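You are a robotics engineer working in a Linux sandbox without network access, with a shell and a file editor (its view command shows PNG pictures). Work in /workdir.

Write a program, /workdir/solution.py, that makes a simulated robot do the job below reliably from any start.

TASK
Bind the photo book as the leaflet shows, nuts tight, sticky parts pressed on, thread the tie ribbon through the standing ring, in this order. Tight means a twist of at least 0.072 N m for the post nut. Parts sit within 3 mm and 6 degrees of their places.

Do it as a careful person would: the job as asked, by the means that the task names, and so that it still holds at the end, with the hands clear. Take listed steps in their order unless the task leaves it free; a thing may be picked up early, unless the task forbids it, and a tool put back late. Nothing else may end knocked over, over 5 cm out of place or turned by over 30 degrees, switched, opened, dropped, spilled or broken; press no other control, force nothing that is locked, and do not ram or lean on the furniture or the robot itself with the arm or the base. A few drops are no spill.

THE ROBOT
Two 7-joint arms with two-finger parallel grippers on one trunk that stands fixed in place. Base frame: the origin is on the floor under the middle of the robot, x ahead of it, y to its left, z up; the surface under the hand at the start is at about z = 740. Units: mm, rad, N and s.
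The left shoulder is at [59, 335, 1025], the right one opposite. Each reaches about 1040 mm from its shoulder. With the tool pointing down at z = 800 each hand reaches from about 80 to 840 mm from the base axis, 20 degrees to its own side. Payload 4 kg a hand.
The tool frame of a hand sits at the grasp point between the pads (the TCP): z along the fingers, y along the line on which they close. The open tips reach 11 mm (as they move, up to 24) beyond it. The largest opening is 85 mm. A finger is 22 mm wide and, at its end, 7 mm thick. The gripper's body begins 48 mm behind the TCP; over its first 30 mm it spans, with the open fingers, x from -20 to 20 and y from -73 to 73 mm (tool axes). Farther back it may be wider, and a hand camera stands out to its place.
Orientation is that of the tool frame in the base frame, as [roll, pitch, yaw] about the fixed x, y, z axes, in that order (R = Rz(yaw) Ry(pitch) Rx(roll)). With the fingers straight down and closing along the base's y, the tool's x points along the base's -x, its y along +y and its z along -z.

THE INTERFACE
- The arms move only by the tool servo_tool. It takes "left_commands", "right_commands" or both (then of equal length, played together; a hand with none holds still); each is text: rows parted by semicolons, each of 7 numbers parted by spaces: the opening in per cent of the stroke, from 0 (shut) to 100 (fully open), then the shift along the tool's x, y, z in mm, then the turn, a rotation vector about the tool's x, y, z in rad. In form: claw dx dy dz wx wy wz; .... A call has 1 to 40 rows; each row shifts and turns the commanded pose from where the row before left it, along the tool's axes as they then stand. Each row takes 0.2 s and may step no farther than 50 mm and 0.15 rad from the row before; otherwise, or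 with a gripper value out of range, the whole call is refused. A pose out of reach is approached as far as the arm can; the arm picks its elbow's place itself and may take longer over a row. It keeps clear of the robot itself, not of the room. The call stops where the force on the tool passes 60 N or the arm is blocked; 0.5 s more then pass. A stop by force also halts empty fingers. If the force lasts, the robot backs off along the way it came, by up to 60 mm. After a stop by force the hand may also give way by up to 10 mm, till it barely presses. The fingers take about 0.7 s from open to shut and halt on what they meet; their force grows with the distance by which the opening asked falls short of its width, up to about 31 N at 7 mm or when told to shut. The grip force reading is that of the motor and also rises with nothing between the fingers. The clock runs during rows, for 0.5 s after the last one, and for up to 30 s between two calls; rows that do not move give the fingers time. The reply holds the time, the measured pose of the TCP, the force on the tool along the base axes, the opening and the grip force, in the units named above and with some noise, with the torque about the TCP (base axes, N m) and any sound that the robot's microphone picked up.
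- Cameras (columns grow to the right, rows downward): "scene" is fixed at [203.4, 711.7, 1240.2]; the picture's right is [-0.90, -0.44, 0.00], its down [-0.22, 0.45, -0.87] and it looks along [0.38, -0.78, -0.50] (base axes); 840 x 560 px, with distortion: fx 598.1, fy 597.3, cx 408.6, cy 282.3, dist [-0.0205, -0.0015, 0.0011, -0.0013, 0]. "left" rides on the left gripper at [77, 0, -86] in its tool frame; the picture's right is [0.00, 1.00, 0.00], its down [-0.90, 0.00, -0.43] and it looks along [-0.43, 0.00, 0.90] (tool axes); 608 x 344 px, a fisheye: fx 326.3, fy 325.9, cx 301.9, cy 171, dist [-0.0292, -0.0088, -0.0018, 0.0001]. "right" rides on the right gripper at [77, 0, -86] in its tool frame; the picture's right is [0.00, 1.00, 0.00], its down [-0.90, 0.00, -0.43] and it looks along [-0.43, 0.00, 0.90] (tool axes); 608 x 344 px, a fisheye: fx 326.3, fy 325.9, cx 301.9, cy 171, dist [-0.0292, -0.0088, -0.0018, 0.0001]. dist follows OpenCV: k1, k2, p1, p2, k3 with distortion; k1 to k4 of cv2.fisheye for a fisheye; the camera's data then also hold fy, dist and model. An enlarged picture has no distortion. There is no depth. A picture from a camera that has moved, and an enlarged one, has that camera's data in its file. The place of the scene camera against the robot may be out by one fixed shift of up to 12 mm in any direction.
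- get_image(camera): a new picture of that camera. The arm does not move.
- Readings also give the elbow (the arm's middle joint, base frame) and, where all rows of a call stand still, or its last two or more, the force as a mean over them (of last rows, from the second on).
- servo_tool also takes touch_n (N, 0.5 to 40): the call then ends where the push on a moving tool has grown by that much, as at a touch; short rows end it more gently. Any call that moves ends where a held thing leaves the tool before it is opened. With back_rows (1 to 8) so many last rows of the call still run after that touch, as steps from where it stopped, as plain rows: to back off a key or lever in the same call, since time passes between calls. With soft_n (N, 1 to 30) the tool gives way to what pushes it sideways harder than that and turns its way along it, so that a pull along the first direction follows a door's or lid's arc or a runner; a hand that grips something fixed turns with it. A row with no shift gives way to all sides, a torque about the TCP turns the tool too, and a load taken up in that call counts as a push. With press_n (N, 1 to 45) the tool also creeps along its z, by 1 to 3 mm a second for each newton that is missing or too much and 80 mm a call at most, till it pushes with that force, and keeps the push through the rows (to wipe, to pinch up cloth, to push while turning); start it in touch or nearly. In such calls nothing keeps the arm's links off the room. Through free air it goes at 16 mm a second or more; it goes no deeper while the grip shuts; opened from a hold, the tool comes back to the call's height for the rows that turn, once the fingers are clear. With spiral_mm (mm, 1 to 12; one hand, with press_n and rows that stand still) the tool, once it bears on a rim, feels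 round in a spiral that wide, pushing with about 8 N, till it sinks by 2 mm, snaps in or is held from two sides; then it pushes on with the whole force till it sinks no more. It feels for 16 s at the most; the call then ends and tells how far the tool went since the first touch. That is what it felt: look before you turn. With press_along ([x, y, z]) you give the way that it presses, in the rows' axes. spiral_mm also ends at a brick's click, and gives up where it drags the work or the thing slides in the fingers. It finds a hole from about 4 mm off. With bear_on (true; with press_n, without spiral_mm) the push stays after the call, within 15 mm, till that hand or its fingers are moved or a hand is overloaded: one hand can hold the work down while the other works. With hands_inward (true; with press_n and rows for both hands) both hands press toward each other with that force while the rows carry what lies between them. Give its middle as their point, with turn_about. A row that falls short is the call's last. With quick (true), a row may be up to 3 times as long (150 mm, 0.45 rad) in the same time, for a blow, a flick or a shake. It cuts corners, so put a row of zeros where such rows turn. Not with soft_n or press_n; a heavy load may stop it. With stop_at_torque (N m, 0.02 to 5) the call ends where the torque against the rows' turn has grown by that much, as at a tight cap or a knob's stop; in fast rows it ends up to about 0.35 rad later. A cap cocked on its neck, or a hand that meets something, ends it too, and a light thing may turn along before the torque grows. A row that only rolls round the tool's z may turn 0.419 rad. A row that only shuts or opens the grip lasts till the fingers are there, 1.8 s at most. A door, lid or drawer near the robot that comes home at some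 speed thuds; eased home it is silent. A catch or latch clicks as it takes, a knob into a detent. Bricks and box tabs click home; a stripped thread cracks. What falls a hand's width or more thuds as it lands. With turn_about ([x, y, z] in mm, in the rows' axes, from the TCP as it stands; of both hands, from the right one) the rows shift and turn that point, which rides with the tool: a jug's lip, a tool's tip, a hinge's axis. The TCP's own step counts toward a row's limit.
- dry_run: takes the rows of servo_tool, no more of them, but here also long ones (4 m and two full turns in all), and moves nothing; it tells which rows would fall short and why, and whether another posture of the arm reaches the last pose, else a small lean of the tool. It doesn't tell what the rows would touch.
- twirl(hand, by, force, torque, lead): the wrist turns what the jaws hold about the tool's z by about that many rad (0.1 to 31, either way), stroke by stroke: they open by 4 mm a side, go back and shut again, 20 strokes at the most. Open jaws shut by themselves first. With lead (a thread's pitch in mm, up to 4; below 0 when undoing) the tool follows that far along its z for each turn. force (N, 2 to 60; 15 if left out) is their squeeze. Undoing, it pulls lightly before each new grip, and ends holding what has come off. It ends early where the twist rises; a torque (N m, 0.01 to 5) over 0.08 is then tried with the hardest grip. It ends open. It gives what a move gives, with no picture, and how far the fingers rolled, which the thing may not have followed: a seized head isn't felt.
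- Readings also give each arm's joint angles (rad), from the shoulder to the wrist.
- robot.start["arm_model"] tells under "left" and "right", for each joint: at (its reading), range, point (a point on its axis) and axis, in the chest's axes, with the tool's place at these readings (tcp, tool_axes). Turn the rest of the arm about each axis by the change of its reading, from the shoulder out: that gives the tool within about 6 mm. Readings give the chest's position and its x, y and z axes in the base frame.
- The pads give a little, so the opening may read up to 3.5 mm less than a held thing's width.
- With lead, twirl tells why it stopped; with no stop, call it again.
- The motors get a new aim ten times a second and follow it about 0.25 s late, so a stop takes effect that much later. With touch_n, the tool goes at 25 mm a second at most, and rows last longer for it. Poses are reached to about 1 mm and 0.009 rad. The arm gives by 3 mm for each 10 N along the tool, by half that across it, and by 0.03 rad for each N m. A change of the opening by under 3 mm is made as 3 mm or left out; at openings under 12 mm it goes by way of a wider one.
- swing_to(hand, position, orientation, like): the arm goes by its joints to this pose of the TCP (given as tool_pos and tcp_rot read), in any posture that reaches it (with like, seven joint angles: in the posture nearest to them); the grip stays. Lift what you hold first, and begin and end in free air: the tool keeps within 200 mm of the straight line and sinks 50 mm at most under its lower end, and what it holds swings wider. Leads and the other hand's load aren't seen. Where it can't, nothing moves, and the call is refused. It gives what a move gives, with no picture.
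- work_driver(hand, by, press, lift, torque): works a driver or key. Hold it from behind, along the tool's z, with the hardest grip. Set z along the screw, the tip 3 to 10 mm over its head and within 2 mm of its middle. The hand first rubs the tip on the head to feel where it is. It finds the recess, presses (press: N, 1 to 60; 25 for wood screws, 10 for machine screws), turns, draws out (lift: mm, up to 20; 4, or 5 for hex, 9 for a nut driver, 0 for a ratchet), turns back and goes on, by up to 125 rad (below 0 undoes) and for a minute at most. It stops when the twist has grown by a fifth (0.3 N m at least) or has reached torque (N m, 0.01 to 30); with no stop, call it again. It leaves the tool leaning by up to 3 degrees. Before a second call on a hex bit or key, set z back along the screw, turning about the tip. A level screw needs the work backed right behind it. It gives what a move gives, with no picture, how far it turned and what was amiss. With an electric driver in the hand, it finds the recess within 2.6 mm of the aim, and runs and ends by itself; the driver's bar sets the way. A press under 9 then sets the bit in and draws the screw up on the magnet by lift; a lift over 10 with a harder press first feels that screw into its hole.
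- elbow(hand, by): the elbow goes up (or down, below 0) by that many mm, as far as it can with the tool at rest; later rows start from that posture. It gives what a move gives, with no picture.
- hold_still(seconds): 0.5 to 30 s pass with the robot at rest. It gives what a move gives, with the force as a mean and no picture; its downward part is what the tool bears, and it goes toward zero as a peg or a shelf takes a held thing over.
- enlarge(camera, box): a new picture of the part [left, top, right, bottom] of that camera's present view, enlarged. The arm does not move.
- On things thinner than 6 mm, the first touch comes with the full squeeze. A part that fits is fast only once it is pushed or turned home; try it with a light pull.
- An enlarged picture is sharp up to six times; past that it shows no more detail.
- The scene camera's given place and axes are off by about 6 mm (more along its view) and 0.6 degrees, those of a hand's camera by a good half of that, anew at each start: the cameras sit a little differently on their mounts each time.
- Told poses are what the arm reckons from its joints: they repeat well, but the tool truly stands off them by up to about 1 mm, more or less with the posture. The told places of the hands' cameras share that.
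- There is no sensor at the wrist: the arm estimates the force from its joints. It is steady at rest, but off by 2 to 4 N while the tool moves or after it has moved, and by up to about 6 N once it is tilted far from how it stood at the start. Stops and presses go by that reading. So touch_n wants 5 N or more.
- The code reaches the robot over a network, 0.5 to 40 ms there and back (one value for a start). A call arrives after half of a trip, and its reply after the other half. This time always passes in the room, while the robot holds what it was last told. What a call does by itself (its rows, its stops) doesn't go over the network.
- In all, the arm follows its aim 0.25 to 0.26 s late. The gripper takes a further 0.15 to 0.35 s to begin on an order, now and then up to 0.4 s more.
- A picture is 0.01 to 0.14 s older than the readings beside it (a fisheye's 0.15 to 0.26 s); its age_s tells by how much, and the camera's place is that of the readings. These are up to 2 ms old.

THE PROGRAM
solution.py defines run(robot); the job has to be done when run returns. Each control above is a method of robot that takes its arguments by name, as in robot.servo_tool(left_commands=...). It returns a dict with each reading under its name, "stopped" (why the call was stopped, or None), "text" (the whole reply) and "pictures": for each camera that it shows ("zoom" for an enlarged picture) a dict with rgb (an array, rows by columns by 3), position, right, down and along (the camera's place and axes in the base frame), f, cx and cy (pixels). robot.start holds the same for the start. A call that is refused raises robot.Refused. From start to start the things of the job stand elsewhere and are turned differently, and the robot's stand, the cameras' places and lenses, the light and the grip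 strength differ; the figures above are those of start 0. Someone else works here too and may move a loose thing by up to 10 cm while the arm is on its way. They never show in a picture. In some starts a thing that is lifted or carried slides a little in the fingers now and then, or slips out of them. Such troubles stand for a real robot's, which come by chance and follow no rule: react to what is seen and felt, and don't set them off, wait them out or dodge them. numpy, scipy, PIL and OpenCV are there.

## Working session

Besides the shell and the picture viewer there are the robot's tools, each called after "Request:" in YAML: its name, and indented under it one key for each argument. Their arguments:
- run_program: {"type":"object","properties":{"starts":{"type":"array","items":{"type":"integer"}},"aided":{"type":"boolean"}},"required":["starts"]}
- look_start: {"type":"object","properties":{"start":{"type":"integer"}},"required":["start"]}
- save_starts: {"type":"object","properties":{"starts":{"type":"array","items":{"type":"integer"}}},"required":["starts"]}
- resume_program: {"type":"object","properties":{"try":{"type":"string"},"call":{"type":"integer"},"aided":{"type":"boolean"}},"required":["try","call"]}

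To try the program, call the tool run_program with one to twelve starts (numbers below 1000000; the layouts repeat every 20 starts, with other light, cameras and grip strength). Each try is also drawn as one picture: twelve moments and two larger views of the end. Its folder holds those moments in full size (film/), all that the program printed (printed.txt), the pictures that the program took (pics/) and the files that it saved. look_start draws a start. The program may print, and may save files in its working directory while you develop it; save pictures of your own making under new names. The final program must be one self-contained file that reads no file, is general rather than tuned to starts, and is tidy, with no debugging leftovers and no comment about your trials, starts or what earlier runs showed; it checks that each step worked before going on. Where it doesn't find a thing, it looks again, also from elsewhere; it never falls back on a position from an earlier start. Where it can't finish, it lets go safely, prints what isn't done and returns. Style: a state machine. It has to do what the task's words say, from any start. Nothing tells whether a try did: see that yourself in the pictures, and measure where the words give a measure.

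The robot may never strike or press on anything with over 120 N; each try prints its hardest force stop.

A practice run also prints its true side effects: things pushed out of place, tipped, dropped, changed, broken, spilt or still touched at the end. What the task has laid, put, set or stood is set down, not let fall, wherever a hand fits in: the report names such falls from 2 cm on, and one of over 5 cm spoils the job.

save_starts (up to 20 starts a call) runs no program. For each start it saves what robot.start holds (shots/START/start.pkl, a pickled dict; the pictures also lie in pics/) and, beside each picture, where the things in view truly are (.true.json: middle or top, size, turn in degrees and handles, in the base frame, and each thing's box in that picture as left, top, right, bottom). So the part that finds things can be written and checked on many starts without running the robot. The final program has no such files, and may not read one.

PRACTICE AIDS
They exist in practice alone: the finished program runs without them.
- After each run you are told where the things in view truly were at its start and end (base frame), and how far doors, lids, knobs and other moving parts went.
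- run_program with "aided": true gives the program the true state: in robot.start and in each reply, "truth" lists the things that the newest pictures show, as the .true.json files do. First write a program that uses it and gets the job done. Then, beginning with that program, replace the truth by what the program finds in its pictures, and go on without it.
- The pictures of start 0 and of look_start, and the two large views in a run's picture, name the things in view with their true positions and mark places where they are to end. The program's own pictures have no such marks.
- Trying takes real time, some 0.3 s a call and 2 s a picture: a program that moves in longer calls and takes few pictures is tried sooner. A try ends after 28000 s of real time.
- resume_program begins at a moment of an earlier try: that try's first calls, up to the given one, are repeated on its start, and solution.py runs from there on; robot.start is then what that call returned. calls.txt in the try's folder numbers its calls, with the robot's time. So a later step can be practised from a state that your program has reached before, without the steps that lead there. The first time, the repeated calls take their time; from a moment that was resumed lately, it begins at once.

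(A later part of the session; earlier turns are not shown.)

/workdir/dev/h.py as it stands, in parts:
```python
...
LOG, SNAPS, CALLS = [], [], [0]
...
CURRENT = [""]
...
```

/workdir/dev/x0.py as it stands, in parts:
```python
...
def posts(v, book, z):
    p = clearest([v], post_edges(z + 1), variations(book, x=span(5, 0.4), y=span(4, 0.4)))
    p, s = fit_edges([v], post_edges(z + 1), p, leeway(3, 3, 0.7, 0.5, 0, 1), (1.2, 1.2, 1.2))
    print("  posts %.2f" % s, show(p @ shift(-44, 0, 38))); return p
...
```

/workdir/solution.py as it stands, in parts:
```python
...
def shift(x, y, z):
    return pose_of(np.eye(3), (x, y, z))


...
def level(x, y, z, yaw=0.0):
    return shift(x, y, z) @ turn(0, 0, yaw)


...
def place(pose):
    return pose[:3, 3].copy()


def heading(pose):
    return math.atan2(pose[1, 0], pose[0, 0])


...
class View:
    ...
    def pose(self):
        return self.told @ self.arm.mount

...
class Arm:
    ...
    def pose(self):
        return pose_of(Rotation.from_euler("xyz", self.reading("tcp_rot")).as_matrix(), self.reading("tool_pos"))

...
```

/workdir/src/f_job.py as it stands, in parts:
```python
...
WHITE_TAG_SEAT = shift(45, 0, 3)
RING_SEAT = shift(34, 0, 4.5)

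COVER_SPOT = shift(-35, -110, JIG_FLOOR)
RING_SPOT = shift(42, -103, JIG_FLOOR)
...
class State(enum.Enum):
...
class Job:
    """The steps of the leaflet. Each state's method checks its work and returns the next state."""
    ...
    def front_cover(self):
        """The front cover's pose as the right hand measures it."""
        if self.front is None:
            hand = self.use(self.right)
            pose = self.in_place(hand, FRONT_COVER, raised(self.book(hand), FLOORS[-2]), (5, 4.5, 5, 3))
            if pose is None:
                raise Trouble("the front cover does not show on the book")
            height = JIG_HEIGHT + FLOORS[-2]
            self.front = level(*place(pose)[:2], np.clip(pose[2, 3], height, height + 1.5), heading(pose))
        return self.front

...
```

```bash
cd /workdir; cat src/e_ribbon.py; cat dev/h.py; cat dev/sum.sh
```

```text
# ---------------------------------------------------------------- the ribbon

RIBBON = Tint((-0.3, 0.06), (-9.0, -0.3))
FREE_ENDS = (21.0, 23.5, 19.0, 22.0, 25.0, 20.0)
PAD_HALF_WIDTH = 11.0
BASE_TOP = JIG_HEIGHT + JIG_FLOOR
ABOVE_FOOT = RING.thickness + 0.5 - HOOP_HEIGHT
RAMP_LENGTH = 35.0
SIDE_STEP = 190.0
PINCHING_FORCE = 16.0
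PINCHING_LEANS = np.radians(np.arange(0, 25))
GIVING_LEANS = np.radians(np.arange(-23, 11))
MOST_DROOP = math.radians(38)
LEAN_BETWEEN_HANDS = math.radians(42)
GRIPPER_HULL = np.concatenate([lattice((-deep, deep), (-wide, wide), z) for deep, wide, z in ((11, 15, 24), (11, 40, -20), (20, 58, -50))])


def corner_at(point, lean):
    """The tool pose with the front corner of the shut pads at a point, and the camera on the -x side."""
    return pinch(point, 0, 0, lean) @ shift(PAD_HALF_WIDTH, 0, 0)


def off_base(jig, points):
    """How far points lie outside the outline of the jig's base."""
    return (abs(apply(inverse(jig @ JIG_BASE), points)[..., :2]) - np.array(JIG_SIZE) / 2).max(-1)


def ribbon_grips(view, jig, free_length):
    """Where a ribbon that lies on the table, or runs up onto the jig's base, can be pinched.

    Returns the places near an end, with x pointing to it, each with a measure of how much more of
    the ribbon lies in the fingers' way; and the places on any straight stretch.
    """
    grid = grid_on(level(*view.middle[:2], TABLE), 1.1 * view.radius, 0.7)
    grid[..., 2] += (BASE_TOP - TABLE) * np.clip(1 - off_base(jig, grid) / RAMP_LENGTH, 0, 1) ** 2
    points = grid[view.sample(grid, solid(view, RIBBON, 1, 1.5)) > 0.5]
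    if len(points) < 100:
        return [], []
    tree = spatial.cKDTree(points)
    steps = tree.sparse_distance_matrix(tree, 1.7).tocsr()
    paths = csgraph.dijkstra(steps, indices=range(0, len(points), 4), limit=free_length + 14)

    def grip_at(point, way):
        on_base = off_base(jig, point) < -3
        grip = level(*point[:2], BASE_TOP if on_base else TABLE, math.atan2(way[1], way[0]))
        soles = apply(grip, lattice(np.arange(-22.5, 3, 3), span(15, 5)))
        bare = sum(view.share(tint, soles) for tint in (GREY, WOOD, RIBBON)) > 0.6
        return [grip] if bare and (on_base or off_base(jig, soles).min() > 1.5) else []

    def grip_near_end(path):
        for first, middle, last in ((free_length - 6, free_length, free_length + 12), (5, 13, 13)):
            before, known, behind = (points[abs(path - length) < 1.5] for length in (first, middle, last))
            if min(map(len, (before, known, behind))) >= 10 and np.ptp(behind, axis=0).max() < 9:
                way = unit((before.mean(0) - behind.mean(0)) * (1, 1, 0))
                return grip_at(known.mean(0) - (free_length - middle) * way, way)
        return []

    ends, stretches = [], []
    lopsided = np.array([np.linalg.norm(point - points[path < 10].mean(0)) for point, path in zip(points[::4], paths)])
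    for index in np.argsort(-lopsided):
        point, path = points[4 * index], paths[index]
        close = points[path < 10]
        beyond = 3 * point - 2 * close.mean(0)
        if lopsided[index] < 0.5 and 100 < len(close) < 240 and index % 3 == 0:
            way = np.linalg.svd(close - close.mean(0), full_matrices=False)[2][0]
            stretches += grip_at(point, way * np.sign(-way @ jig[:3, 1]))
        elif lopsided[index] > 3.8 and 45 < len(close) < 130 and view.shows(beyond) and gap(beyond, view.middle) < 1.1 * view.radius:
            for grip in grip_near_end(path):
                x, y, _ = apply(inverse(grip), points).T
                strays = np.sum((abs(x + PAD_HALF_WIDTH) < PAD_HALF_WIDTH) & (abs(abs(y) - 10) < 3.5)) / 50
                if all(gap(place(grip), place(end)) > 10 for end, _ in ends):
                    ends.append((grip, strays))
    return ends, stretches


def on_ribbon(views, frame, points):
    """Those of the points of a frame that lie on the ribbon in all views."""
    for view in views:
        pixels_per_mm = view.focus / np.linalg.norm(view.middle - view.eye)
        mask = cv2.dilate(view.mask(RIBBON), disc(1.6 * pixels_per_mm))
        points = points[ndimage.map_coordinates(mask, view.project(apply(frame, points)).T[::-1], order=0) > 0.5]
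    return points


class Threading:
    """One hand pushes the ribbon's end through the hoop from behind, and the other draws it on.

    Places near the hoop are given in its frame, whose x points to the robot. The taker leans back
    so far that its camera looks through the hoop.
    """

    def __init__(self, giver, taker, jig, hoop):
        self.giver, self.taker, self.jig, self.hoop = giver, taker, jig, hoop
        self.yard = jig @ level(0, 110, TABLE - JIG_HEIGHT, -QUARTER)
        self.spare_place = self.yard
        self.leans = [lean for lean in GIVING_LEANS if giver.chain.reach(self.giving((-30, 0, 10), lean)) < UTMOST_REACH]
        if not self.leans:
            raise Trouble("the standing ring is out of reach")
        self.behind = giver.overhead(self.giving((-48, 0, 12), self.nearest_lean(0.0)), 0, UTMOST_REACH)

    def nearest_lean(self, wanted):
        return min(self.leans, key=lambda lean: abs(lean - wanted))

    def giving(self, point, lean):
        return self.hoop @ corner_at(point, lean)

    def taking(self, point, lean=math.radians(45)):
        return self.hoop @ pinch(point, math.pi, 0, -lean)

    def corner(self):
        return apply(inverse(self.hoop) @ self.giver.pose, (-PAD_HALF_WIDTH, 0, tip_reach(0)))

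    def pinching(self, grip):
        """The giver's most upright pose for a grip behind the book, or None. Upright it holds best."""
        poses = (grip @ corner_at((0, 0, 0), lean) for lean in PINCHING_LEANS)
        pose = next((pose for pose in poses if self.giver.chain.reach(raised(pose, 30)) < UTMOST_REACH - 1), None)
        if pose is None or abs(heading(inverse(self.yard) @ grip)) > 2.2:
            return None
        x, y, _ = apply(inverse(self.jig) @ pose, GRIPPER_HULL).T
        return pose if abs(x).max() < 105 and y.min() > 36 and self.giver.can_work(pose) else None

    def pinch_up(self, target):
        giver = self.giver
        giver.opening = 15
        giver.travel(raised(target, 30))
        giver.approach(target, (20, 16))
        if not giver.go(raised(target, 4), pace=3, touch_n=7) or giver.lower(raised(target, -8), 5):
            raise Trouble("the fingers do not come down beside the ribbon")
        giver.wait(4, press_n=PINCHING_FORCE)
        giver.opening = 0
        giver.wait(8, press_n=PINCHING_FORCE)
        giver.forget_aim()
        giver.go(raised(target, 30), pace=6)

    def lay_down(self, target):
        giver = self.giver
        giver.move(giver.overhead(target, giver.pose[2, 3], UTMOST_REACH), raised(target, 16), pace=10)
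        giver.go(raised(target, 4), pace=4, touch_n=7)
        giver.release(16)

    def stir(self, stretches, count):
        """Drags a stretch of the ribbon to where it has more room, so that an end trails after it."""
        local = inverse(self.yard)
        for grip in sorted(stretches, key=lambda pose: gap(place(local @ pose), (45 - 30 * (count % 3), 0)))[:40]:
            x, y, _ = place(local @ grip)
            goals = (self.yard @ shift(x + way * math.copysign(1, -x), -math.copysign(20, y), 0) for way in (50, 35, 20))
            target, goal = self.pinching(grip), next((pose for pose in map(self.pinching, goals) if pose is not None), None)
            if target is not None and goal is not None:
                self.pinch_up(target)
                return self.lay_down(goal)

    def pinch_end(self, count):
        """Looks for an end of the ribbon and pinches it up. Tells whether there was one to try."""
        giver = self.giver
        ahead, yaw = ((-10, 180), (-10, 165), (-45, 195))[count % 3]
        view = giver.watch(apply(self.yard, (ahead, 0, 0)), 100, 250, giver.sign * math.radians(yaw))
        ends, stretches = ribbon_grips(view, self.jig, FREE_ENDS[count % len(FREE_ENDS)])
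        choices = [(inverse(self.yard) @ end, self.pinching(end), strays) for end, strays in ends]
        choices = [(strays + abs(heading(end)) - 4 * tilt(target) - 0.003 * end[0, 3], end[1, 3], target)
                   for end, target, strays in choices if target is not None]
        if not choices:
            self.stir(stretches, count)
            return False
        _, side, target = min(choices, key=lambda choice: choice[0])
        self.spare_place = self.yard @ shift(10, math.copysign(40, side), 0)
        self.pinch_up(target)
        return True

    def survey(self, sides):
        """The points of the ribbon's free end, as the taker sees it from several sides."""
        taker, corner, views = self.taker, self.corner(), []
        for aside in sides:
            taker.move(self.taking((45, -taker.sign * aside, 40)))
            taker.wait()
            views.append(taker.look(apply(self.hoop, corner + (14, 0, 0)), 34))
        cone = lattice(np.arange(3, 42, 0.5), span(16, 0.5), np.arange(-28, 26, 0.5))
        cone = cone[(abs(cone[:, 1]) < 3 + 0.5 * cone[:, 0]) & (cone[:, 2] > -2 - 1.8 * cone[:, 0]) & (cone[:, 2] < 10 + cone[:, 0])]
        points = corner + cone
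        return on_ribbon(views, self.hoop, points[points[:, 2] > ABOVE_FOOT])

    def free_end(self):
        """The root and the tip of the end that stands out from the giver's fingers, or None."""
        points = self.survey((130, 45, -50))
        lengths = np.linalg.norm(points - self.corner(), axis=1)
        if len(points) < 200 or lengths.min() > 11 or not 17 < np.percentile(lengths, 98) < 36:
            return None
        return points[points[:, 0] < points[:, 0].min() + 3].mean(0), points[lengths > np.percentile(lengths, 98) - 2].mean(0)

    def levelling_lean(self, root, tip):
        """The giver's lean at which the free end would stand out level."""
        return math.asin(-self.hoop[:3, 0] @ self.giver.pose[:3, 2]) + math.asin(unit(tip - root)[2])

    def fetch(self, first):
        """Brings an end of the ribbon to behind the hoop; a pinch may well miss it."""
        giver, taker = self.giver, self.taker
        taker.opening = 0
        taker.travel(self.taking((60, -taker.sign * SIDE_STEP, 55)))
        for count in range(first, first + 7):
            if self.pinch_end(count):
                giver.move(giver.overhead(giver.pose, self.behind[2, 3], UTMOST_REACH), self.behind, pace=12)
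                end = self.free_end()
                if end is not None and (count > 1 or self.leans[0] - self.levelling_lean(*end) < MOST_DROOP):
                    return end
                self.break_off()
        raise Trouble("no end of the ribbon can be got hold of")

    def push_through(self, root, tip, height):
        """Levels the free end, leads its tip into the hoop at a height, and brings the fingers up to the hoop."""
        giver, tool = self.giver, inverse(self.hoop) @ self.giver.pose
        lean = self.nearest_lean(self.levelling_lean(root, tip))
        root, tip = apply(corner_at((0, 0, 0), lean) @ inverse(tool), (root, tip))
        lowest = max(-5.5, -7.5 - 2 * PAD_HALF_WIDTH * math.sin(lean))
        ahead = np.array([-6 - tip[0], -tip[1], max(height - tip[2], lowest)])
        home = np.array([-3.2 - (6 + root[2]) * max(lean, 0), -root[1], max(2.5 - root[2], lowest)])
        for back, pace in ((6, 6), (0, 2)):
            giver.move(giver.overhead(self.giving(ahead - (back, 0, 0), lean), 0, UTMOST_REACH + 4), pace=pace)
        if not giver.go(self.giving(ahead + (min(8, home[0] - ahead[0]), 0, 0), lean), self.giving(home, lean), pace=2, touch_n=6):
            raise Trouble("the fingers meet something behind the standing ring")
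        return lean

    def insert(self, end):
        """Pushes the free end through the hoop. Tells the giver's lean and where the end shows."""
        for height in (0, 2.5, -2.5):
            lean = self.push_through(*end, height)
            points = self.survey((-50, 130, 45))
            through = points[(points[:, 0] > 10) & (points[:, 0] < 15)]
            if len(through) > 30 and abs(through[:, 1].mean()) < 7 and through[:, 2].mean() < 8:
                return lean, through.mean(0)
            self.giver.move(self.giving(self.corner() - (20, 0, 0), lean), self.behind, pace=5)
            end = self.free_end()
            if end is None:
                break
        raise Trouble("the ribbon's end has not come through the standing ring")

    def hand_over(self, lean, end):
        """The taker shuts on the end, as upright as the giver lets it stand. Tells the taker's lean."""
        giver, taker = self.giver, self.taker
        lean += LEAN_BETWEEN_HANDS
        lowest = 1.8 - HOOP_HEIGHT + PAD_HALF_WIDTH * math.sin(lean)
        tips = np.array([2.5 + PAD_HALF_WIDTH * math.cos(lean), np.clip(end[1], -3, 3), np.clip(end[2] - 6, lowest, 3)])
        taker.opening = 22
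        taker.move(self.taking(tips + (30, 0, 8), lean), pace=20)
        taker.move(self.taking(tips + (14, 0, 2), lean), pace=5)
        target = self.taking(tips, lean)
        if not taker.go(target, pace=2, touch_n=7) and gap(place(taker.pose), place(target)) > 2.5:
            raise Trouble("the fingers meet something before the standing ring")
        taker.jaws(0)
        if taker.width > 1.2:
            raise Trouble("the fingers have shut on the standing ring")
        giver.jaws(18)
        giver.wait(3)
        giver.go(giver.overhead(shift(*(-6 * self.hoop[:3, 0] + 18 * UP)) @ giver.pose, 0, UTMOST_REACH + 5), pace=5)
        self.step_aside(giver)
        return lean

    def step_aside(self, hand):
        """Takes a hand from the hoop to its own side at the height it has, as the other arm may be over it."""
        way = max(0, SIDE_STEP + hand.sign * (self.hoop[1, 3] - hand.pose[1, 3]))
        hand.go(shift(0, hand.sign * way, 0) @ hand.pose, pace=20)

    def draw(self, hand, posing, leans):
        """Draws about half of the ribbon through, and lays its end down on the jig's base."""
        way = (45, 0, 3), (90, 0, 0), (128, 0, -15), (122, 0, BASE_TOP - self.hoop[2, 3] + 5)
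        first, *others = map(posing, way, leans)
        hand.move(first, pace=4)
        hand.move(*others, pace=6)
        hand.release(16)

    def draw_on(self, outlet):
        """Takes an end that lies through the hoop, where it stands out over the ring's foot, and draws it on."""
        giver = self.giver
        target = self.giving((2 * PAD_HALF_WIDTH + 12.5, outlet[1], 0.8 - HOOP_HEIGHT), 0)
        giver.opening = 14
        giver.travel(raised(target, HOVER))
        giver.approach(target, (20, 12, 8, 6))
        if not giver.lower(target, 5):
            giver.go(raised(giver.pose, 0.4))
        giver.jaws(0)
        self.draw(giver, self.giving, (0, 0.2, 0.35, 0.35))

    def check(self):
        """Where the ribbon comes out of the hoop, or None, and whether it has been drawn well through."""
        giver, hoop = self.giver, self.hoop
        views = [giver.watch(apply(hoop, (20, 0, -15)), 65, 230, giver.sign * yaw, math.radians(55)) for yaw in (0.1, 1.0)]
        inlet, outlet = (on_ribbon(views, hoop, lattice(x + span(2.5, 0.5), span(8, 0.5), np.arange(-14, -5, 0.5))) for x in (-17, 17))
        hanging = on_ribbon(views, hoop, lattice(48 + span(6, 1), span(30, 1), np.arange(-84, 0)))
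        return (outlet.mean(0), len(hanging) > 20) if min(len(inlet), len(outlet)) > 20 else (None, False)

    def break_off(self):
        """Takes the taker away from the hoop, and has the giver lay down what it may hold behind it."""
        giver, taker = self.giver, self.taker
        taker.jaws(22)
        if gap(place(taker.pose), place(self.hoop)) < 45:
            taker.go(shift(*(35 * self.hoop[:3, 0] + 25 * UP)) @ taker.pose, pace=8)
        taker.opening = 0
        self.step_aside(taker)
        if giver.opening == 0 and giver.pose[2, 3] > self.hoop[2, 3] and self.corner()[0] < 0:
            giver.go(shift(*(-20 * self.hoop[:3, 0])) @ giver.pose, self.behind, pace=5)
            self.lay_down(next(pose for pose in map(self.pinching, (self.spare_place, self.yard)) if pose is not None))




# ================= dev harness
import sys, pickle, time, base64, traceback
np.set_printoptions(precision=2, suppress=True, linewidth=200)
LOG, SNAPS, CALLS = [], [], [0]
STOP_AT, RESUME, T0, GUARD = None, None, time.time(), 45
def who(n=2):
    f, names = sys._getframe(n), []
    while f and len(names) < 6:
        if f.f_code.co_name in ("step", "_step", "run"): break
        if not f.f_code.co_name.startswith(("<", "_")): names.append(f.f_code.co_name)
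        f = f.f_back
    return [x for x in names if x not in ("watch", "look_down", "look_round", "look")]
def show(p): return "None" if p is None else "%s rpy %s" % (place(p).round(1), np.degrees(Rotation.from_matrix(p[:3, :3]).as_euler("xyz")).round(1))
def state(a, what=""):
    r = a.link.readings
    print("   ", what, a.side, "t", r["time_s"], time.strftime("%H:%M:%S"), place(a.pose), "F", a.reading("force"), "w", a.width, "g", a.reading("gripper_force"))
_look = Arm.look
def look(self, point, radius, tag=""):
    v = _look(self, point, radius)
    LOG.append(dict(jpg=cv2.imencode(".jpg", v.rgb.astype(np.uint8)[..., ::-1], [cv2.IMWRITE_JPEG_QUALITY, 97, cv2.IMWRITE_JPEG_SAMPLING_FACTOR, cv2.IMWRITE_JPEG_SAMPLING_FACTOR_444])[1], f=v.told_focus, cx=v.centre[0], cy=v.centre[1], position=v.told[:3, 3], right=v.told[:3, 0], down=v.told[:3, 1], along=v.told[:3, 2],
                    cam=self.side, tag=tag or (who() + [""])[0], mount=self.mount, zoom=self.zoom, width=self.width, point=np.array(point), radius=radius, grey=self.grey, tool=self.pose, marks=[], fits=[], state=CURRENT[0]))
    v.log, v.index = LOG[-1], len(LOG) - 1
    return v
Arm.look = look
CURRENT = [""]
_fit = fit_edges
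def fit_edges(views, edges, pose, *a, **k):
    p, s = _fit(views, edges, pose, *a, **k)
    for v in views:
        v.log["marks"].append(v.project(apply(p, (edges(apply(inverse(p), v.eye)) if callable(edges) else edges)[:, :3]))); v.log["fits"].append((pose, p, s))
    print("    fit", [v.index for v in views], "/".join(who()[:2]), "%.2f" % s, show(p), "| moved", show(inverse(pose) @ p))
    return p, s
_body = fit_body
def fit_body(views, tint, body, guesses, *a):
    t = time.time(); p, s = _body(views, tint, body, guesses, *a)
    for v in views: v.log["marks"].append(v.project(apply(p, body))); v.log["fits"].append((guesses[0], p, s))
    print("    body", [v.index for v in views], "/".join(who()[:2]), "%.2f" % s, show(p), "tilt %.0f" % np.degrees(tilt(p)), "%.1fs" % (time.time() - t))
    return p, s
_hind = hindrances
def hindrances(sighting, grips, missed):
    t = time.time(); s = _hind(sighting, grips, missed)
    if len(sighting.views) > 1: print("    hind", [v.index for v in sighting.views], "best", s.argmin(), np.sort(s)[:6].round(1), "%.1fs" % (time.time() - t))
    return s
_offset = offset
def offset(goal, pose):
    print("    off", show(inverse(goal) @ pose)); return _offset(goal, pose)
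_call = Link.call
def call(self, control, **k):
    CALLS[0] += 1
    if time.time() > T0 + 60 * GUARD: raise TimeoutError("guard")
    r = _call(self, control, **k)
    side = "left" if "left_commands" in k or k.get("hand") == "left" else "right"
    if r.get("stopped"):
        print("    STOP", "/".join(who()[:4]), "touch" if "changed by as much" in r["stopped"] else r["stopped"][:150], r.get(side + "_tool_pos"), r.get(side + "_force"))
    if control == "twirl": print("    twirl", r["fingers rolled"], r.get(side + "_tool_pos"), r.get(side + "_force"), r.get(side + "_torque"), r.get(side + "_gripper_width"))
    for l in r.get("text", "").split("\n"):
        if "out of reach" in l: print("    SHORT", "/".join(who()[:4]), l[:250])
        if "sound" in l or "heard" in l or "microphone" in l: print("    SOUND", "/".join(who()[:4]), l[:200])
    return r
Link.call = call
def traced(cls, name):
    f = getattr(cls, name)
    def _g(self, *a, **k):
        try: return f(self, *a, **k)
        finally: state(self, name)
    setattr(cls, name, _g)
for _n in ("jaws", "push"): traced(Hand, _n)
_onr = on_ribbon
def on_ribbon(views, frame, points):
    p = _onr(views, frame, points)
    for v in views: v.log["marks"].append(v.project(apply(frame, p[::max(1, len(p) // 150)]))); v.log["frame"] = frame
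    print("    ribbon", [v.index for v in views], "/".join(who()[:2]), len(p), *((p.min(0), p.max(0)) if len(p) else ()))
    return p
_grips = ribbon_grips
def ribbon_grips(view, jig, n):
    t = time.time(); e, st = _grips(view, jig, n); print("    ends", view.index, [(place(inverse(jig) @ x)[:2].round(), round(np.degrees(heading(inverse(jig) @ x)) + 90), q) for x, q in e], len(st), "%.1fs" % (time.time() - t))
    view.log["marks"].append(view.project(np.array([apply(x, (d, 0, 0)) for x, _ in e for d in range(-22, 1, 2)] + [place(x) for x in st[::5]]).reshape(-1, 3))); view.log["jig"] = jig; return e, st
_pup = Threading.pinch_up
def pinch_up(self, target):
    print("    pinch", place(inverse(self.jig) @ target @ shift(-11, 0, 24))[:2].round(), "lean %.0f" % (180 - np.degrees(tilt(target)))); return _pup(self, target)
Threading.pinch_up = pinch_up
_draw = Threading.draw
def draw(self, hand, *a):
    hand.look(place(self.hoop), 30, "taken"); return _draw(self, hand, *a)
Threading.draw = draw
_over = Threading.hand_over
def hand_over(self, lean, end):
    print("    over lean %.0f" % np.degrees(lean), end, "corner", self.corner()); return _over(self, lean, end)
Threading.hand_over = hand_over
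_thr = Threading.push_through
def push_through(self, root, tip, height):
    c = self.corner(); print("    through root", root - c, "tip", tip - c, "droop %.0f" % -np.degrees(math.asin(unit(tip - root)[2]))); return _thr(self, root, tip, height)
Threading.push_through = push_through
_pw = peeling_way
def peeling_way(s):
    w = _pw(s)
    if w is not None: print("    PEEL", s.part.name, w)
    return w
def freeze(job):
    names = {v: k for k, v in globals().items() if isinstance(v, Part)}; names.update({p: i for i, p in enumerate(PAGES)})
    d = {k: v for k, v in vars(job).items() if k not in ("left", "right", "hands", "active", "left_at")}
    d["left_at"] = {names[k]: v for k, v in job.left_at.items()}; d["active"] = job.active and job.active.side
    d["H"] = [{k: (names[v] if k == "part" and v is not None else v) for k, v in vars(h).items() if k not in ("link", "chain", "overview")} for h in job.hands]
    return pickle.dumps(d)
def thaw(job, blob):
    d = pickle.loads(blob); part = lambda k: PAGES[k] if isinstance(k, int) else globals()[k]
    for h, hd in zip(job.hands, d.pop("H")):
        vars(h).update(hd); h.part = None if h.part is None else part(h.part)
    vars(job).update(d); job.left_at = {part(k): v for k, v in d["left_at"].items()}; job.active = d["active"] and getattr(job, d["active"])
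def experiment(job, st): return st
def run(robot):
    sys.stdout = open("out.txt", "w"); model = robot.start.get("arm_model")
    global RESUME
    RESUME = RESUME if robot.start['time_s'] > 0 else None
    try:
        if RESUME:
            name, CALLS[0], blob, model = pickle.loads(base64.b64decode(RESUME)); robot.start["arm_model"] = model
        job, st = Job(robot), State.FIND_JIG
        if RESUME: thaw(job, blob); st = experiment(job, State[name])
        while st not in (State.DONE, State.GIVEN_UP):
            CURRENT[0] = st.name; SNAPS.append((st.name, CALLS[0], freeze(job), model))
            print("==", len(SNAPS) - 1, st.name, "call", CALLS[0], "t", job.left.link.readings["time_s"], "pic", len(LOG), "laid", job.laid, "fail", job.failures, time.strftime("%H:%M:%S")); sys.stdout.flush()
            if st.name == STOP_AT: break
            st = job.step(st)
        print("END", st.name); job.finish()
    except Exception:
        traceback.print_exc(file=sys.stdout)
    finally:
        pickle.dump(LOG, open("log.pkl", "wb")); pickle.dump(SNAPS, open("snaps.pkl", "wb")); sys.stdout.flush()
#!/bin/bash
# sum.sh RUN : troubles and the end of each try
for d in $(ls -d /workdir/runs/$1_* | sort -V); do echo "# $(basename $d)"; awk '/^==/{s=$2" "$3" pic "$9} /^While/{sub(/^While [^:]*: /,""); print "  ["s"] "$0} /left the tool|SOUND|SHORT/{print "  ["s"] "substr($0,5,110)} /^END|Error/{print "  "$0" (last "s")"}' $d/out.txt | cut -c1-170 | uniq; done
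```

```bash
cd /workdir; dev/sum.sh 057 2>&1 | cut -c1-220 | head -120
```

```text
# 057_start121
  [4 PARK_NUT pic 28] the nut has moved.
  [28 WHITE_TAG pic 140] STOP play/wait/jaws/close_on stopped in row 1 (right hand): the held thing left the tool; the commanded pose i
  [28 WHITE_TAG pic 140] the jaws have not closed on the white tag.
  END DONE (last 31 RIBBON pic 159)
# 057_start123
  [24 TIGHTEN_NUT pic 109] the nut does not show on its post.
  [30 RIBBON pic 132] STOP play/go/move/fetch stopped in row 14 (left hand): the held thing left the tool; the commanded pose is now
  [30 RIBBON pic 132] the left arm was stopped on its way.
  END DONE (last 31 RIBBON pic 133)
# 057_start124
  END DONE (last 29 RIBBON pic 131)
# 057_start127
  [29 RIBBON pic 133] the ribbon does not run well through the standing ring.
  [30 RIBBON pic 143] the ribbon does not run well through the standing ring.
  END DONE (last 31 RIBBON pic 148)
# 057_start128
  [11 SHEET pic 65] STOP play/go/move/carry stopped in row 5 (left hand): the held thing left the tool; the commanded pose is now 
  [11 SHEET pic 65] the left arm was stopped on its way.
  [22 SET_NUT pic 109] STOP play/go/move/take stopped in row 5 (left hand): the held thing left the tool; the commanded pose is now t
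  [22 SET_NUT pic 109] the left arm was stopped on its way.
  [30 RING pic 142] STOP play/go/move/travel stopped in row 4 (right hand): the held thing left the tool; the commanded pose is no
  [30 RING pic 142] the right arm was stopped on its way.
  [32 RIBBON pic 151] STOP play/go/pinch_up/pinch_up stopped in row 5 (left hand): the held thing left the tool; the commanded pose 
      if time.time() > T0 + 60 * GUARD: raise TimeoutError("guard") (last 32 RIBBON pic 151)
  TimeoutError: guard (last 32 RIBBON pic 151)
# 057_start130
  [29 RIBBON pic 134] the ribbon does not run well through the standing ring.
  END DONE (last 30 RIBBON pic 144)
# 057_start132
  END DONE (last 13 RIBBON pic 71)
# 057_start133
  [2 PARK_COVER pic 14] the back cover does not lie in its place.
  [4 PARK_RING pic 27] the standing ring has moved.
  [23 SET_NUT pic 118] STOP play/go/move/carry stopped in row 7 (left hand): the held thing left the tool; the commanded pose is now 
  [23 SET_NUT pic 118] the left arm was stopped on its way.
  [32 RIBBON pic 167] the ribbon's end has not come through the standing ring.
      if time.time() > T0 + 60 * GUARD: raise TimeoutError("guard") (last 33 RIBBON pic 181)
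  TimeoutError: guard (last 33 RIBBON pic 181)
# 057_start135
  [13 RIBBON pic 74] the ribbon does not run well through the standing ring.
  [14 RIBBON pic 84] the ribbon does not run well through the standing ring.
  END DONE (last 15 RIBBON pic 89)
# 057_start136
  [28 RING pic 130] STOP play/push/ring_on stopped in row 9 (right hand): the held thing left the tool; the commanded pose is now 
  END DONE (last 29 RIBBON pic 134)
# 057_start137
  [5 PARK_NUT pic 36] the nut has moved.
  [14 RIBBON pic 83] SHORT play/go/break_off/ribbon right hand out of reach, approached as far as the arm can: row 5 (row 5: joint 
  [14 RIBBON pic 83] the ribbon's end has not come through the standing ring.
  [15 RIBBON pic 93] SHORT play/go/break_off/fetch right hand out of reach, approached as far as the arm can: row 5 (row 5: joint 4
  [15 RIBBON pic 93] no end of the ribbon can be got hold of.
  [16 RIBBON pic 105] no end of the ribbon can be got hold of.
  [17 RIBBON pic 114] STOP play/go/pinch_up/pinch_up stopped in row 6 (right hand): the held thing left the tool; the commanded pose
  [17 RIBBON pic 114] no end of the ribbon can be got hold of.
  [18 RIBBON pic 123] the ribbon does not run well through the standing ring.
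  [19 RIBBON pic 138] the ribbon's end has not come through the standing ring.
  END GIVEN_UP (last 19 RIBBON pic 138)
# 057_start139
  [28 RING pic 125] STOP play/go/move/travel stopped in row 4 (right hand): the held thing left the tool; the commanded pose is no
  [28 RING pic 125] the right arm was stopped on its way.
  [29 RING pic 127] STOP play/go/move/take stopped in row 6 (right hand): the held thing left the tool; the commanded pose is now 
  [29 RING pic 127] the right arm was stopped on its way.
  [31 RIBBON pic 139] STOP play/go/pinch_up/pinch_up stopped in row 5 (right hand): the held thing left the tool; the commanded pose
  [31 RIBBON pic 139] the ribbon's end has not come through the standing ring.
  END DONE (last 32 RIBBON pic 157)
```

```bash
cd /workdir; for s in 137 139 133 127 124; do echo "# $s"; grep '^==' runs/057_start$s/out.txt | awk '{print $3, $5, $7, $9, $NF}' | (head -1; tail -8); grep -E ' t [0-9.]+ [0-9:]{8} ' runs/057_start$s/out.txt | tail -1 | cut -c1-80; done; for r in 049 052 053 054; do for d in runs/${r}_*; do echo -n "$(basename $d): "; grep '^==' $d/out.txt | awk 'NR==1{a=$NF} {b=$NF; n=$3} END{print a, b, n}'; done; done
```

```text
# 137
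FIND_JIG 0 0.0 0 01:39:46
    jaws right t 2174.3 02:27:06 [785.5  47.1 815.2] F [2.7, -0.8, 0.9] w 24.0 g
# 139
FIND_JIG 0 0.0 0 01:41:34
    jaws left t 2312.0 02:33:58 [415.  -81.3 781.8] F [4.0, -2.0, 1.8] w 16.1 g 
# 133
FIND_JIG 0 0.0 0 01:40:30
    jaws left t 2572.9 02:37:46 [558.   29.2 855.6] F [-0.2, -0.2, 0.0] w 18.0 g
# 127
FIND_JIG 0 0.0 0 01:42:30
    jaws left t 2207.7 02:32:03 [ 462.  -125.6  780.7] F [0.7, 0.9, 2.0] w 16.0 
# 124
FIND_JIG 0 0.0 0 01:44:23
    jaws left t 2004.7 02:28:59 [462.1 -80.4 781.9] F [0.3, 0.8, 0.9] w 16.1 g 0
049_start0: 17:23:11 17:39:55 RIBBON
049_start15: 17:23:36 17:42:23 RIBBON
049_start17: 17:23:10 17:34:33 RIBBON
049_start2: 17:23:10 17:36:31 RIBBON
049_start6: 17:23:35 17:38:51 RIBBON
049_start8: 17:23:36 17:40:25 RIBBON
049_start9: 17:23:10 17:37:58 RIBBON
052_*:   
053_start15: 18:47:04 18:51:20 PARK_NUT
053_start20: 18:46:35 20:07:44 RIBBON
053_start22: 18:46:03 19:48:30 RIBBON
053_start25: 18:46:30 19:32:34 RIBBON
053_start28: 18:46:35 19:17:59 HEART
053_start29: 18:46:07 22:56:15 RIBBON
053_start35: 18:46:32 18:50:43 PARK_NUT
053_start37: 18:47:00 19:17:39 HEART
053_start52: 18:46:06 18:53:41 PARK_NUT
053_start54: 18:46:08 19:16:40 HEART
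053_start55: 18:47:05 18:52:23 PARK_NUT
053_start75: 18:46:59 18:54:12 PARK_NUT
054_start31: 00:01:57 00:17:27 RIBBON
054_start33: 00:01:12 00:11:45 RIBBON
054_start40: 00:01:38 00:15:58 RIBBON
054_start42: 00:01:34 00:13:12 RIBBON
054_start45: 00:02:06 00:15:44 RIBBON
054_start46: 00:01:40 00:13:20 RIBBON
054_start48: 00:02:06 00:13:05 RIBBON
054_start49: 00:02:02 00:14:15 RIBBON
054_start57: 00:01:11 00:14:14 RIBBON
054_start72: 00:01:13 00:18:15 RIBBON
054_start74: 00:01:40 00:16:07 RIBBON
054_start95: 00:01:13 00:12:07 GREEN_TAG
grep: runs/052_*/out.txt: No such file or directory
```

```bash
cd /workdir; for s in 137 139 133 127; do echo "# $s"; grep '^==' runs/057_start$s/out.txt | awk '{print $3, $5, $7, $9, $NF}' | tail -8; done; ls runs/057_start124 runs/057_start124/pics | head -20; ls runs/057_start124/pics | wc -l; sed -n 1,200p src/e_hand.py | grep -n "stopped\|Trouble" | head -20; grep -n "stopped" src/b_robot.py; df -h /workdir | tail -1
```

```text
# 137
WHITE_TAG 450 771.8 71 01:55:19
RING 516 879.1 79 01:57:05
RIBBON 564 962.7 83 01:58:19
RIBBON 624 1046.2 93 01:59:41
RIBBON 774 1287.7 105 02:04:41
RIBBON 924 1532.1 114 02:09:14
RIBBON 1059 1747.5 123 02:14:04
RIBBON 1199 1972.3 138 02:18:58
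# 139
TRIM_TAG 792 1659.1 113 02:16:50
HEART 799 1668.3 115 02:16:57
WHITE_TAG 850 1735.4 120 02:18:13
RING 899 1799.4 125 02:19:46
RING 916 1825.3 127 02:20:25
RING 947 1889.4 132 02:21:55
RIBBON 1005 2005.2 139 02:24:45
RIBBON 1130 2191.5 157 02:30:00
# 133
SET_NUT 962 1839.5 146 02:17:13
TIGHTEN_NUT 978 1860.8 148 02:17:41
TRIM_TAG 1003 2095.8 151 02:25:26
HEART 1011 2108.4 153 02:25:37
WHITE_TAG 1064 2180.5 158 02:27:37
RING 1114 2247.5 163 02:29:03
RIBBON 1159 2331.0 167 02:30:29
RIBBON 1252 2481.2 181 02:34:58
# 127
TIGHTEN_NUT 758 1425.3 109 02:10:24
TRIM_TAG 783 1646.0 112 02:17:06
HEART 808 1677.4 116 02:17:37
WHITE_TAG 858 1743.1 121 02:19:04
RING 923 1850.8 129 02:22:06
RIBBON 968 1933.2 133 02:24:18
RIBBON 1038 2041.9 143 02:27:18
RIBBON 1075 2104.9 148 02:28:20
runs/057_start124:
calls.txt
film
film.png
log.pkl
out.txt
pics
printed.txt
snaps.pkl
solution.py

runs/057_start124/pics:
000_left.json
000_left.png
000_right.json
000_right.png
000_scene.json
000_scene.png
007_zoom.json
007_zoom.png
288
177:            raise Trouble(f"the {part.name} has moved")
192:                raise Trouble(f"the fingers meet something beside the {part.name}")
196:            raise Trouble(f"the jaws have not closed on the {part.name}")
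250:            if reply["stopped"]:
260:        stopped = self.play(self.rows(targets, pace) + [[0] * 6], **options)["stopped"]
262:        if stopped or np.linalg.norm(miss[:3]) > 1.5:
267:        return not stopped
278:            raise Trouble(f"the {self.side} arm was stopped on its way")
/dev/vda        252G  9.6G   72G  12% /
```

```bash
cd /workdir; cat src/b_robot.py | sed -n 100,340p
```

```text
        """How many of the points show in a tint."""
        return self.sample(points[None], self.mask(tint)).mean()

    def project(self, points):
        local = apply(inverse(self.pose), points)
        return local[..., :2] / np.maximum(local[..., 2:], 1.0) * self.focus + self.centre

    def shows(self, points, margin=2):
        pixels = self.project(points)
        return ((pixels > margin) & (pixels < np.array(self.rgb.shape[1::-1]) - margin)).all(-1)

    def sample(self, points, layer=None):
        """The picture's colours, or the values of a layer of its size, at a grid of points."""
        pixels = self.project(points).astype(np.float32)
        return cv2.remap(self.rgb if layer is None else layer, pixels[..., 0], pixels[..., 1], cv2.INTER_LINEAR)

    def rays(self, pixels):
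        flat = (np.asarray(pixels, float) - self.centre) / self.focus
        return unit(np.concatenate([flat, np.ones_like(flat[..., :1])], -1)) @ self.pose[:3, :3].T

    def on_plane(self, pixels, z):
        rays = self.rays(pixels)
        return self.eye + rays * ((z - self.eye[2]) / rays[..., 2:])


class Chain:
    """The joints of an arm."""

    def __init__(self, model, chest):
        self.at, self.axes = np.array(model["at"]), np.array(model["axis"])
        self.points = np.array(model["point"]) + chest
        self.home = pose_of(np.array(model["tool_axes"]).T, np.array(model["tcp"]) + chest)
        self.limits = np.array(model["range"]).T + JOINT_MARGINS
        self.shoulder = self.points[1]

    def forward(self, angles):
        """The tool's pose and the places of the joints."""
        pose, joints = np.eye(4), []
        for point, axis, angle in zip(self.points, self.axes, angles - self.at):
            axes = cv2.Rodrigues(axis * angle)[0]
            pose = pose @ pose_of(axes, point - axes @ point)
            joints.append(apply(pose, point))
        return pose @ self.home, np.array(joints)

    def reach(self, pose):
        """How far the wrist is from the shoulder."""
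        return np.linalg.norm(apply(pose, (0, 0, -WRIST_BEHIND_TOOL)) - self.shoulder)

    def solve(self, target):
        """Joint angles for a tool pose, with the elbow as high as it can be, or None."""
        def misses(angles):
            pose, excess = self.forward(angles)[0], angles - np.clip(angles, *self.limits)
            return np.r_[angles[2], place(pose) - place(target), 100 * (pose - target)[:3, :3].ravel(), 100 * excess]

        wrist = apply(target, (0, 0, -WRIST_BEHIND_TOOL)) - self.shoulder
        bearing = math.atan2(wrist[1], wrist[0]) * self.axes[0, 2]
        bend = math.acos(np.clip((wrist @ wrist - UPPER_ARM ** 2 - FOREARM ** 2) / (2 * UPPER_ARM * FOREARM), -1, 0.98))
        lift = math.acos(unit(wrist)[2]) - math.atan2(FOREARM * math.sin(bend), UPPER_ARM + FOREARM * math.cos(bend))
        guesses = [np.array([bearing, lift, 0, bend, twist, 1.0, roll])
                   for twist in (-2.2, -1.1, 0, 1.1, 2.2) for roll in (-2.4, -0.8, 0.8, 2.4)]
        for guess in sorted(guesses, key=lambda angles: np.linalg.norm(misses(angles)))[:3]:
            found = optimize.least_squares(misses, guess, method="lm", max_nfev=200, ftol=1e-4, x_scale=1.0)
            if np.linalg.norm(found.fun[1:]) < 0.5 and abs(found.x[2]) < 0.9:
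                return found.x
        return None


class Link:
    """The robot together with its latest readings."""

    def __init__(self, robot):
        self.robot, self.readings = robot, robot.start

    def call(self, control, **arguments):
        try:
            reply = getattr(self.robot, control)(**arguments)
        except self.robot.Refused as refusal:
            raise Trouble(f"{control} was refused: {refusal}") from refusal
        if "left_tool_pos" in reply:
            self.readings = reply
        return reply


class Arm:
    """One arm with its gripper and its camera."""

    def __init__(self, link, side):
        self.link, self.side = link, side
        self.sign = 1 if side == "left" else -1
        self.opening = FULL_OPENING
        self.mount, self.zoom, self.grey = np.eye(4), 1.0, np.zeros(2)
        self.aim, self.averaged = None, 0
        self.chain = Chain(link.readings["arm_model"][side], link.readings["chest position"])
        self.wall = -math.inf

    def reading(self, name):
        return self.link.readings[f"{self.side}_{name}"]

    @property
    def pose(self):
        return pose_of(Rotation.from_euler("xyz", self.reading("tcp_rot")).as_matrix(), self.reading("tool_pos"))

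    @property
    def width(self):
        return self.reading("gripper_width")

    def posture(self, pose):
        """Joint angles for a tool pose that keep the arm off the wall on the right, or None."""
        angles = self.chain.solve(pose) if self.chain.reach(pose) < UPPER_ARM + FOREARM else None
        if angles is None or self.chain.forward(angles)[1][:, 1].min() < self.wall + WALL_CLEARANCE:
            return None
        return angles

    def overhead(self, pose, height=TRAVEL_HEIGHT, reach=EASY_REACH):
        """A pose raised to a height, and drawn toward the shoulder if it is hard to reach there."""
        pose = raised(pose, max(0, height - pose[2, 3]))
        inward = unit((self.chain.shoulder - place(pose)) * (1, 1, 0))
        while self.chain.reach(pose) > reach:
            pose = shift(*(3 * inward)) @ pose
        return pose

    def eased(self, pose, pivot, most=0.11, reach=EASY_REACH):
        """A pose tilted about a point toward the shoulder or away, if it is too far or too near as it is."""
        axis = unit(np.cross(UP, self.chain.shoulder - pivot)) * np.sign(self.chain.reach(pose) - LEAST_REACH)
        choices = [swung(pose, pivot, angle * axis) for angle in np.linspace(0, most, 12)]
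        return next((choice for choice in choices if LEAST_REACH <= self.chain.reach(choice) <= reach), choices[-1])

    def can_work(self, *poses):
        """Whether the arm can come down to the first of the poses and take up all of them."""
        return all(self.posture(pose) is not None for pose in (*poses, self.overhead(poses[0])))

    def rows(self, targets, pace, swivel=0.14):
        """Rows that lead from the pose now aimed at straight through the targets."""
        rows, start = [], self.pose if self.aim is None else self.aim
        for target in targets:
            step, rotation = place(target) - place(start), start[:3, :3].T @ rotation_between(start, target)
            count = max(1, math.ceil(max(np.linalg.norm(step) / pace, np.linalg.norm(rotation) / swivel)))
            for done in range(count):
                axes = start[:3, :3] @ Rotation.from_rotvec(rotation * done / count).as_matrix()
                rows.append([*(axes.T @ step / count), *(rotation / count)])
            start = target
        return rows

    def commands(self, rows):
        claw = 100 * self.opening / FULL_OPENING
        return {f"{self.side}_commands": ";".join(" ".join(f"{v:.4f}" for v in (claw, *row)) for row in rows)}

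    def play(self, rows, **options):
        for first in range(0, len(rows), 40):
            reply = self.link.call("servo_tool", **self.commands(rows[first:first + 40]), **options)
            if reply["stopped"]:
                break
        return reply

    def go(self, *targets, pace=40.0, **options):
        """Moves through the targets and tells whether it got to the last one without a stop.

        Rows count from the pose that the arm aims at, which it misses by a little each time. So
        that aim is kept track of, and averaged with the readings.
        """
        stopped = self.play(self.rows(targets, pace) + [[0] * 6], **options)["stopped"]
        miss = np.r_[place(self.pose) - place(targets[-1]), rotation_between(targets[-1], self.pose)]
        if stopped or np.linalg.norm(miss[:3]) > 1.5:
            self.forget_aim()
        else:
            self.averaged = min(self.averaged + 1, 10)
            self.aim = shift(*place(targets[-1])) @ nudge(miss / self.averaged) @ pose_of(targets[-1][:3, :3], 0)
        return not stopped

    def forget_aim(self):
        self.aim, self.averaged = None, 0

    def wait(self, rows=2, **options):
        return self.play([[0] * 6] * rows, **options)

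    def move(self, *targets, pace=40.0):
        """Moves through free air."""
        if not self.go(*targets, pace=pace):
            raise Trouble(f"the {self.side} arm was stopped on its way")
        if np.linalg.norm(place(targets[-1]) - place(self.pose)) > 5:
            raise Trouble(f"the {self.side} arm does not reach its goal")

    def swing(self, pose):
        """Takes up the posture for a pose by way of the joints, unless the arm is nearly in it."""
        angles = self.posture(pose)
        if angles is None:
            raise Trouble(f"the {self.side} arm cannot take up a pose")
        change = abs(angles - self.reading("joint angles"))
        if change[2] > 0.3 or change.max() > 1.0 or np.linalg.norm(rotation_between(self.pose, pose)) > 0.6:
            self.forget_aim()
            self.link.call("swing_to", hand=self.side, position=list(place(pose)), like=list(angles),
                           orientation=list(Rotation.from_matrix(pose[:3, :3]).as_euler("xyz")))

    def travel(self, target, height=TRAVEL_HEIGHT):
        """Goes up, swings over to above a pose, and comes down to it."""
        above = self.overhead(target, height)
        if self.pose[2, 3] < height - 5:
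            self.move(self.overhead(self.pose, height))
        try:
            self.swing(above)
        except Trouble:
            for detour in (self.overhead(plumb(self.pose)), self.overhead(plumb(target)), above):
                self.swing(detour)
        self.move(above, target)

    def jaws(self, opening):
        self.opening = float(np.clip(opening, 0, FULL_OPENING))
        self.wait(1)
        self.wait(1)

    def viewpoint(self, point, distance, yaw, slope=math.pi / 2):
        """The tool pose from which the camera looks at a point, down the given slope."""
        return (level(*point, yaw) @ turn(0, slope + math.pi / 2, 0) @ turn(0, 0, math.pi / 2)
                @ shift(0, 0, -distance) @ inverse(CAMERA))

    def watch(self, point, radius, distance, yaw, slope=math.pi / 2):
        """Goes to look at a point with the jaws open, from the nearest side that the arm can get to.

        A view from straight above is tilted only if no other yaw gives one.
        """
        self.opening = FULL_OPENING
        swerves = np.radians([0, 20, -20, 45, -45, 70, -70, 100, -100, 140, -140, 180])
        for most, swerve in itertools.product((0, 0.3) if slope == math.pi / 2 else (0.3,), swerves):
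            pose = self.eased(self.viewpoint(point, distance, yaw + swerve, slope), point, most)
            if self.chain.reach(pose) <= EASY_REACH + 10 and self.can_work(pose):
                self.travel(pose)
                self.wait()
                return self.look(point, radius)
        raise OutOfSight(f"the {self.side} arm finds no place to look from")

    def look(self, point, radius):
        """An enlarged picture of what lies within a radius of a point."""
        local = apply(inverse(self.pose @ CAMERA @ self.mount), point)
        aside = np.linalg.norm(local[:2]) + 1e-9
        middle = FISHEYE_SIZE / 2 + FISHEYE_FOCUS * math.atan2(aside, local[2]) * local[:2] / aside
        half = np.clip(FISHEYE_FOCUS * math.atan2(radius, np.linalg.norm(local)), 45, FISHEYE_SIZE[1] / 2)
        middle = np.clip(middle, half, FISHEYE_SIZE - half)
        box = [int(v) for v in (*(middle - half), *(middle + half))]
        return View(self.link.call("enlarge", camera=self.side, box=box)["pictures"]["zoom"], self, point, radius)
```

```bash
cd /workdir; python - <<'P'
p='src/f_job.py'; s=open(p).read()
s=s.replace('''RING_SEAT = shift(34, 0, 4.5)
''','''RING_SEAT = shift(34, 0, 4.5)
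HALF_HOLE_PLAY = shift(0.6, 0, 0)
''')
a='''            self.front = level(*place(pose)[:2], np.clip(pose[2, 3], height, height + 1.5), heading(pose))
'''
assert a in s
s=s.replace(a,a.rstrip('\n')+' @ HALF_HOLE_PLAY\n')
a='''"""The front cover's pose as the right hand measures it."""'''
assert a in s
s=s.replace(a,'''"""The front cover's pose as the right hand measures it, less the play that it has on the posts."""''')
open(p,'w').write(s)
P
cat > dev/h2.py <<'P'

_step = Job.step
def step(job, st):
    CURRENT[0] = st.name; SNAPS.append(st.name)
    print("==", len(SNAPS) - 1, st.name, "call", CALLS[0], "t", job.left.link.readings["time_s"], "pic", len(LOG), "laid", job.laid, "fail", job.failures, time.strftime("%H:%M:%S")); sys.stdout.flush()
    following = _step(job, st)
    if following in (State.DONE, State.GIVEN_UP): print("END", following.name)
    return following
Job.step = step
def run(robot):
    sys.stdout = open("out.txt", "w")
    try: _final_run(robot)
    except Exception: traceback.print_exc(file=sys.stdout)
    finally:
        pickle.dump(LOG, open("log.pkl", "wb")); sys.stdout.flush()
P
END=$(date -d '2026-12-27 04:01:00' +%s)
(cat src/*.py; echo; echo "_final_run = run"; cat dev/h.py dev/h2.py; echo "T0, GUARD = $END, 0") > solution.py; python -m py_compile solution.py && python - <<'P'
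import solution, time
print(solution.T0 - time.time(), solution._final_run, solution.HALF_HOLE_PLAY[:3,3], solution.POSTS)
P
grep -n "_step\b" solution.py | head; tail -3 solution.py; diff -r src src_bak_056; grep '^==' runs/057_start124/out.txt | head -1
```

```text
4232.134565114975 <function run at 0x7fa6a9b22520> [0.6 0.  0. ] [[-44.  19.   0.]
 [-44. -19.   0.]]
2321:        if f.f_code.co_name in ("step", "_step", "run"): break
2443:_step = Job.step
2447:    following = _step(job, st)
    finally:
        pickle.dump(LOG, open("log.pkl", "wb")); sys.stdout.flush()
T0, GUARD = 1798344060, 0
diff -r src/f_job.py src_bak_056/f_job.py
15d14
< HALF_HOLE_PLAY = shift(0.6, 0, 0)
332c331
<         """The front cover's pose as the right hand measures it, less the play that it has on the posts."""
---
>         """The front cover's pose as the right hand measures it."""
339c338
<             self.front = level(*place(pose)[:2], np.clip(pose[2, 3], height, height + 1.5), heading(pose)) @ HALF_HOLE_PLAY
---
>             self.front = level(*place(pose)[:2], np.clip(pose[2, 3], height, height + 1.5), heading(pose))
== 0 FIND_JIG call 0 t 0.0 pic 0 laid 0 fail 0 01:44:23
```

```bash
cd /workdir; echo "T0 = min(T0, time.time() + 69 * 60)" >> solution.py; python -m py_compile solution.py; cp -r src src_bak_058
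```

```text
(no output)
```

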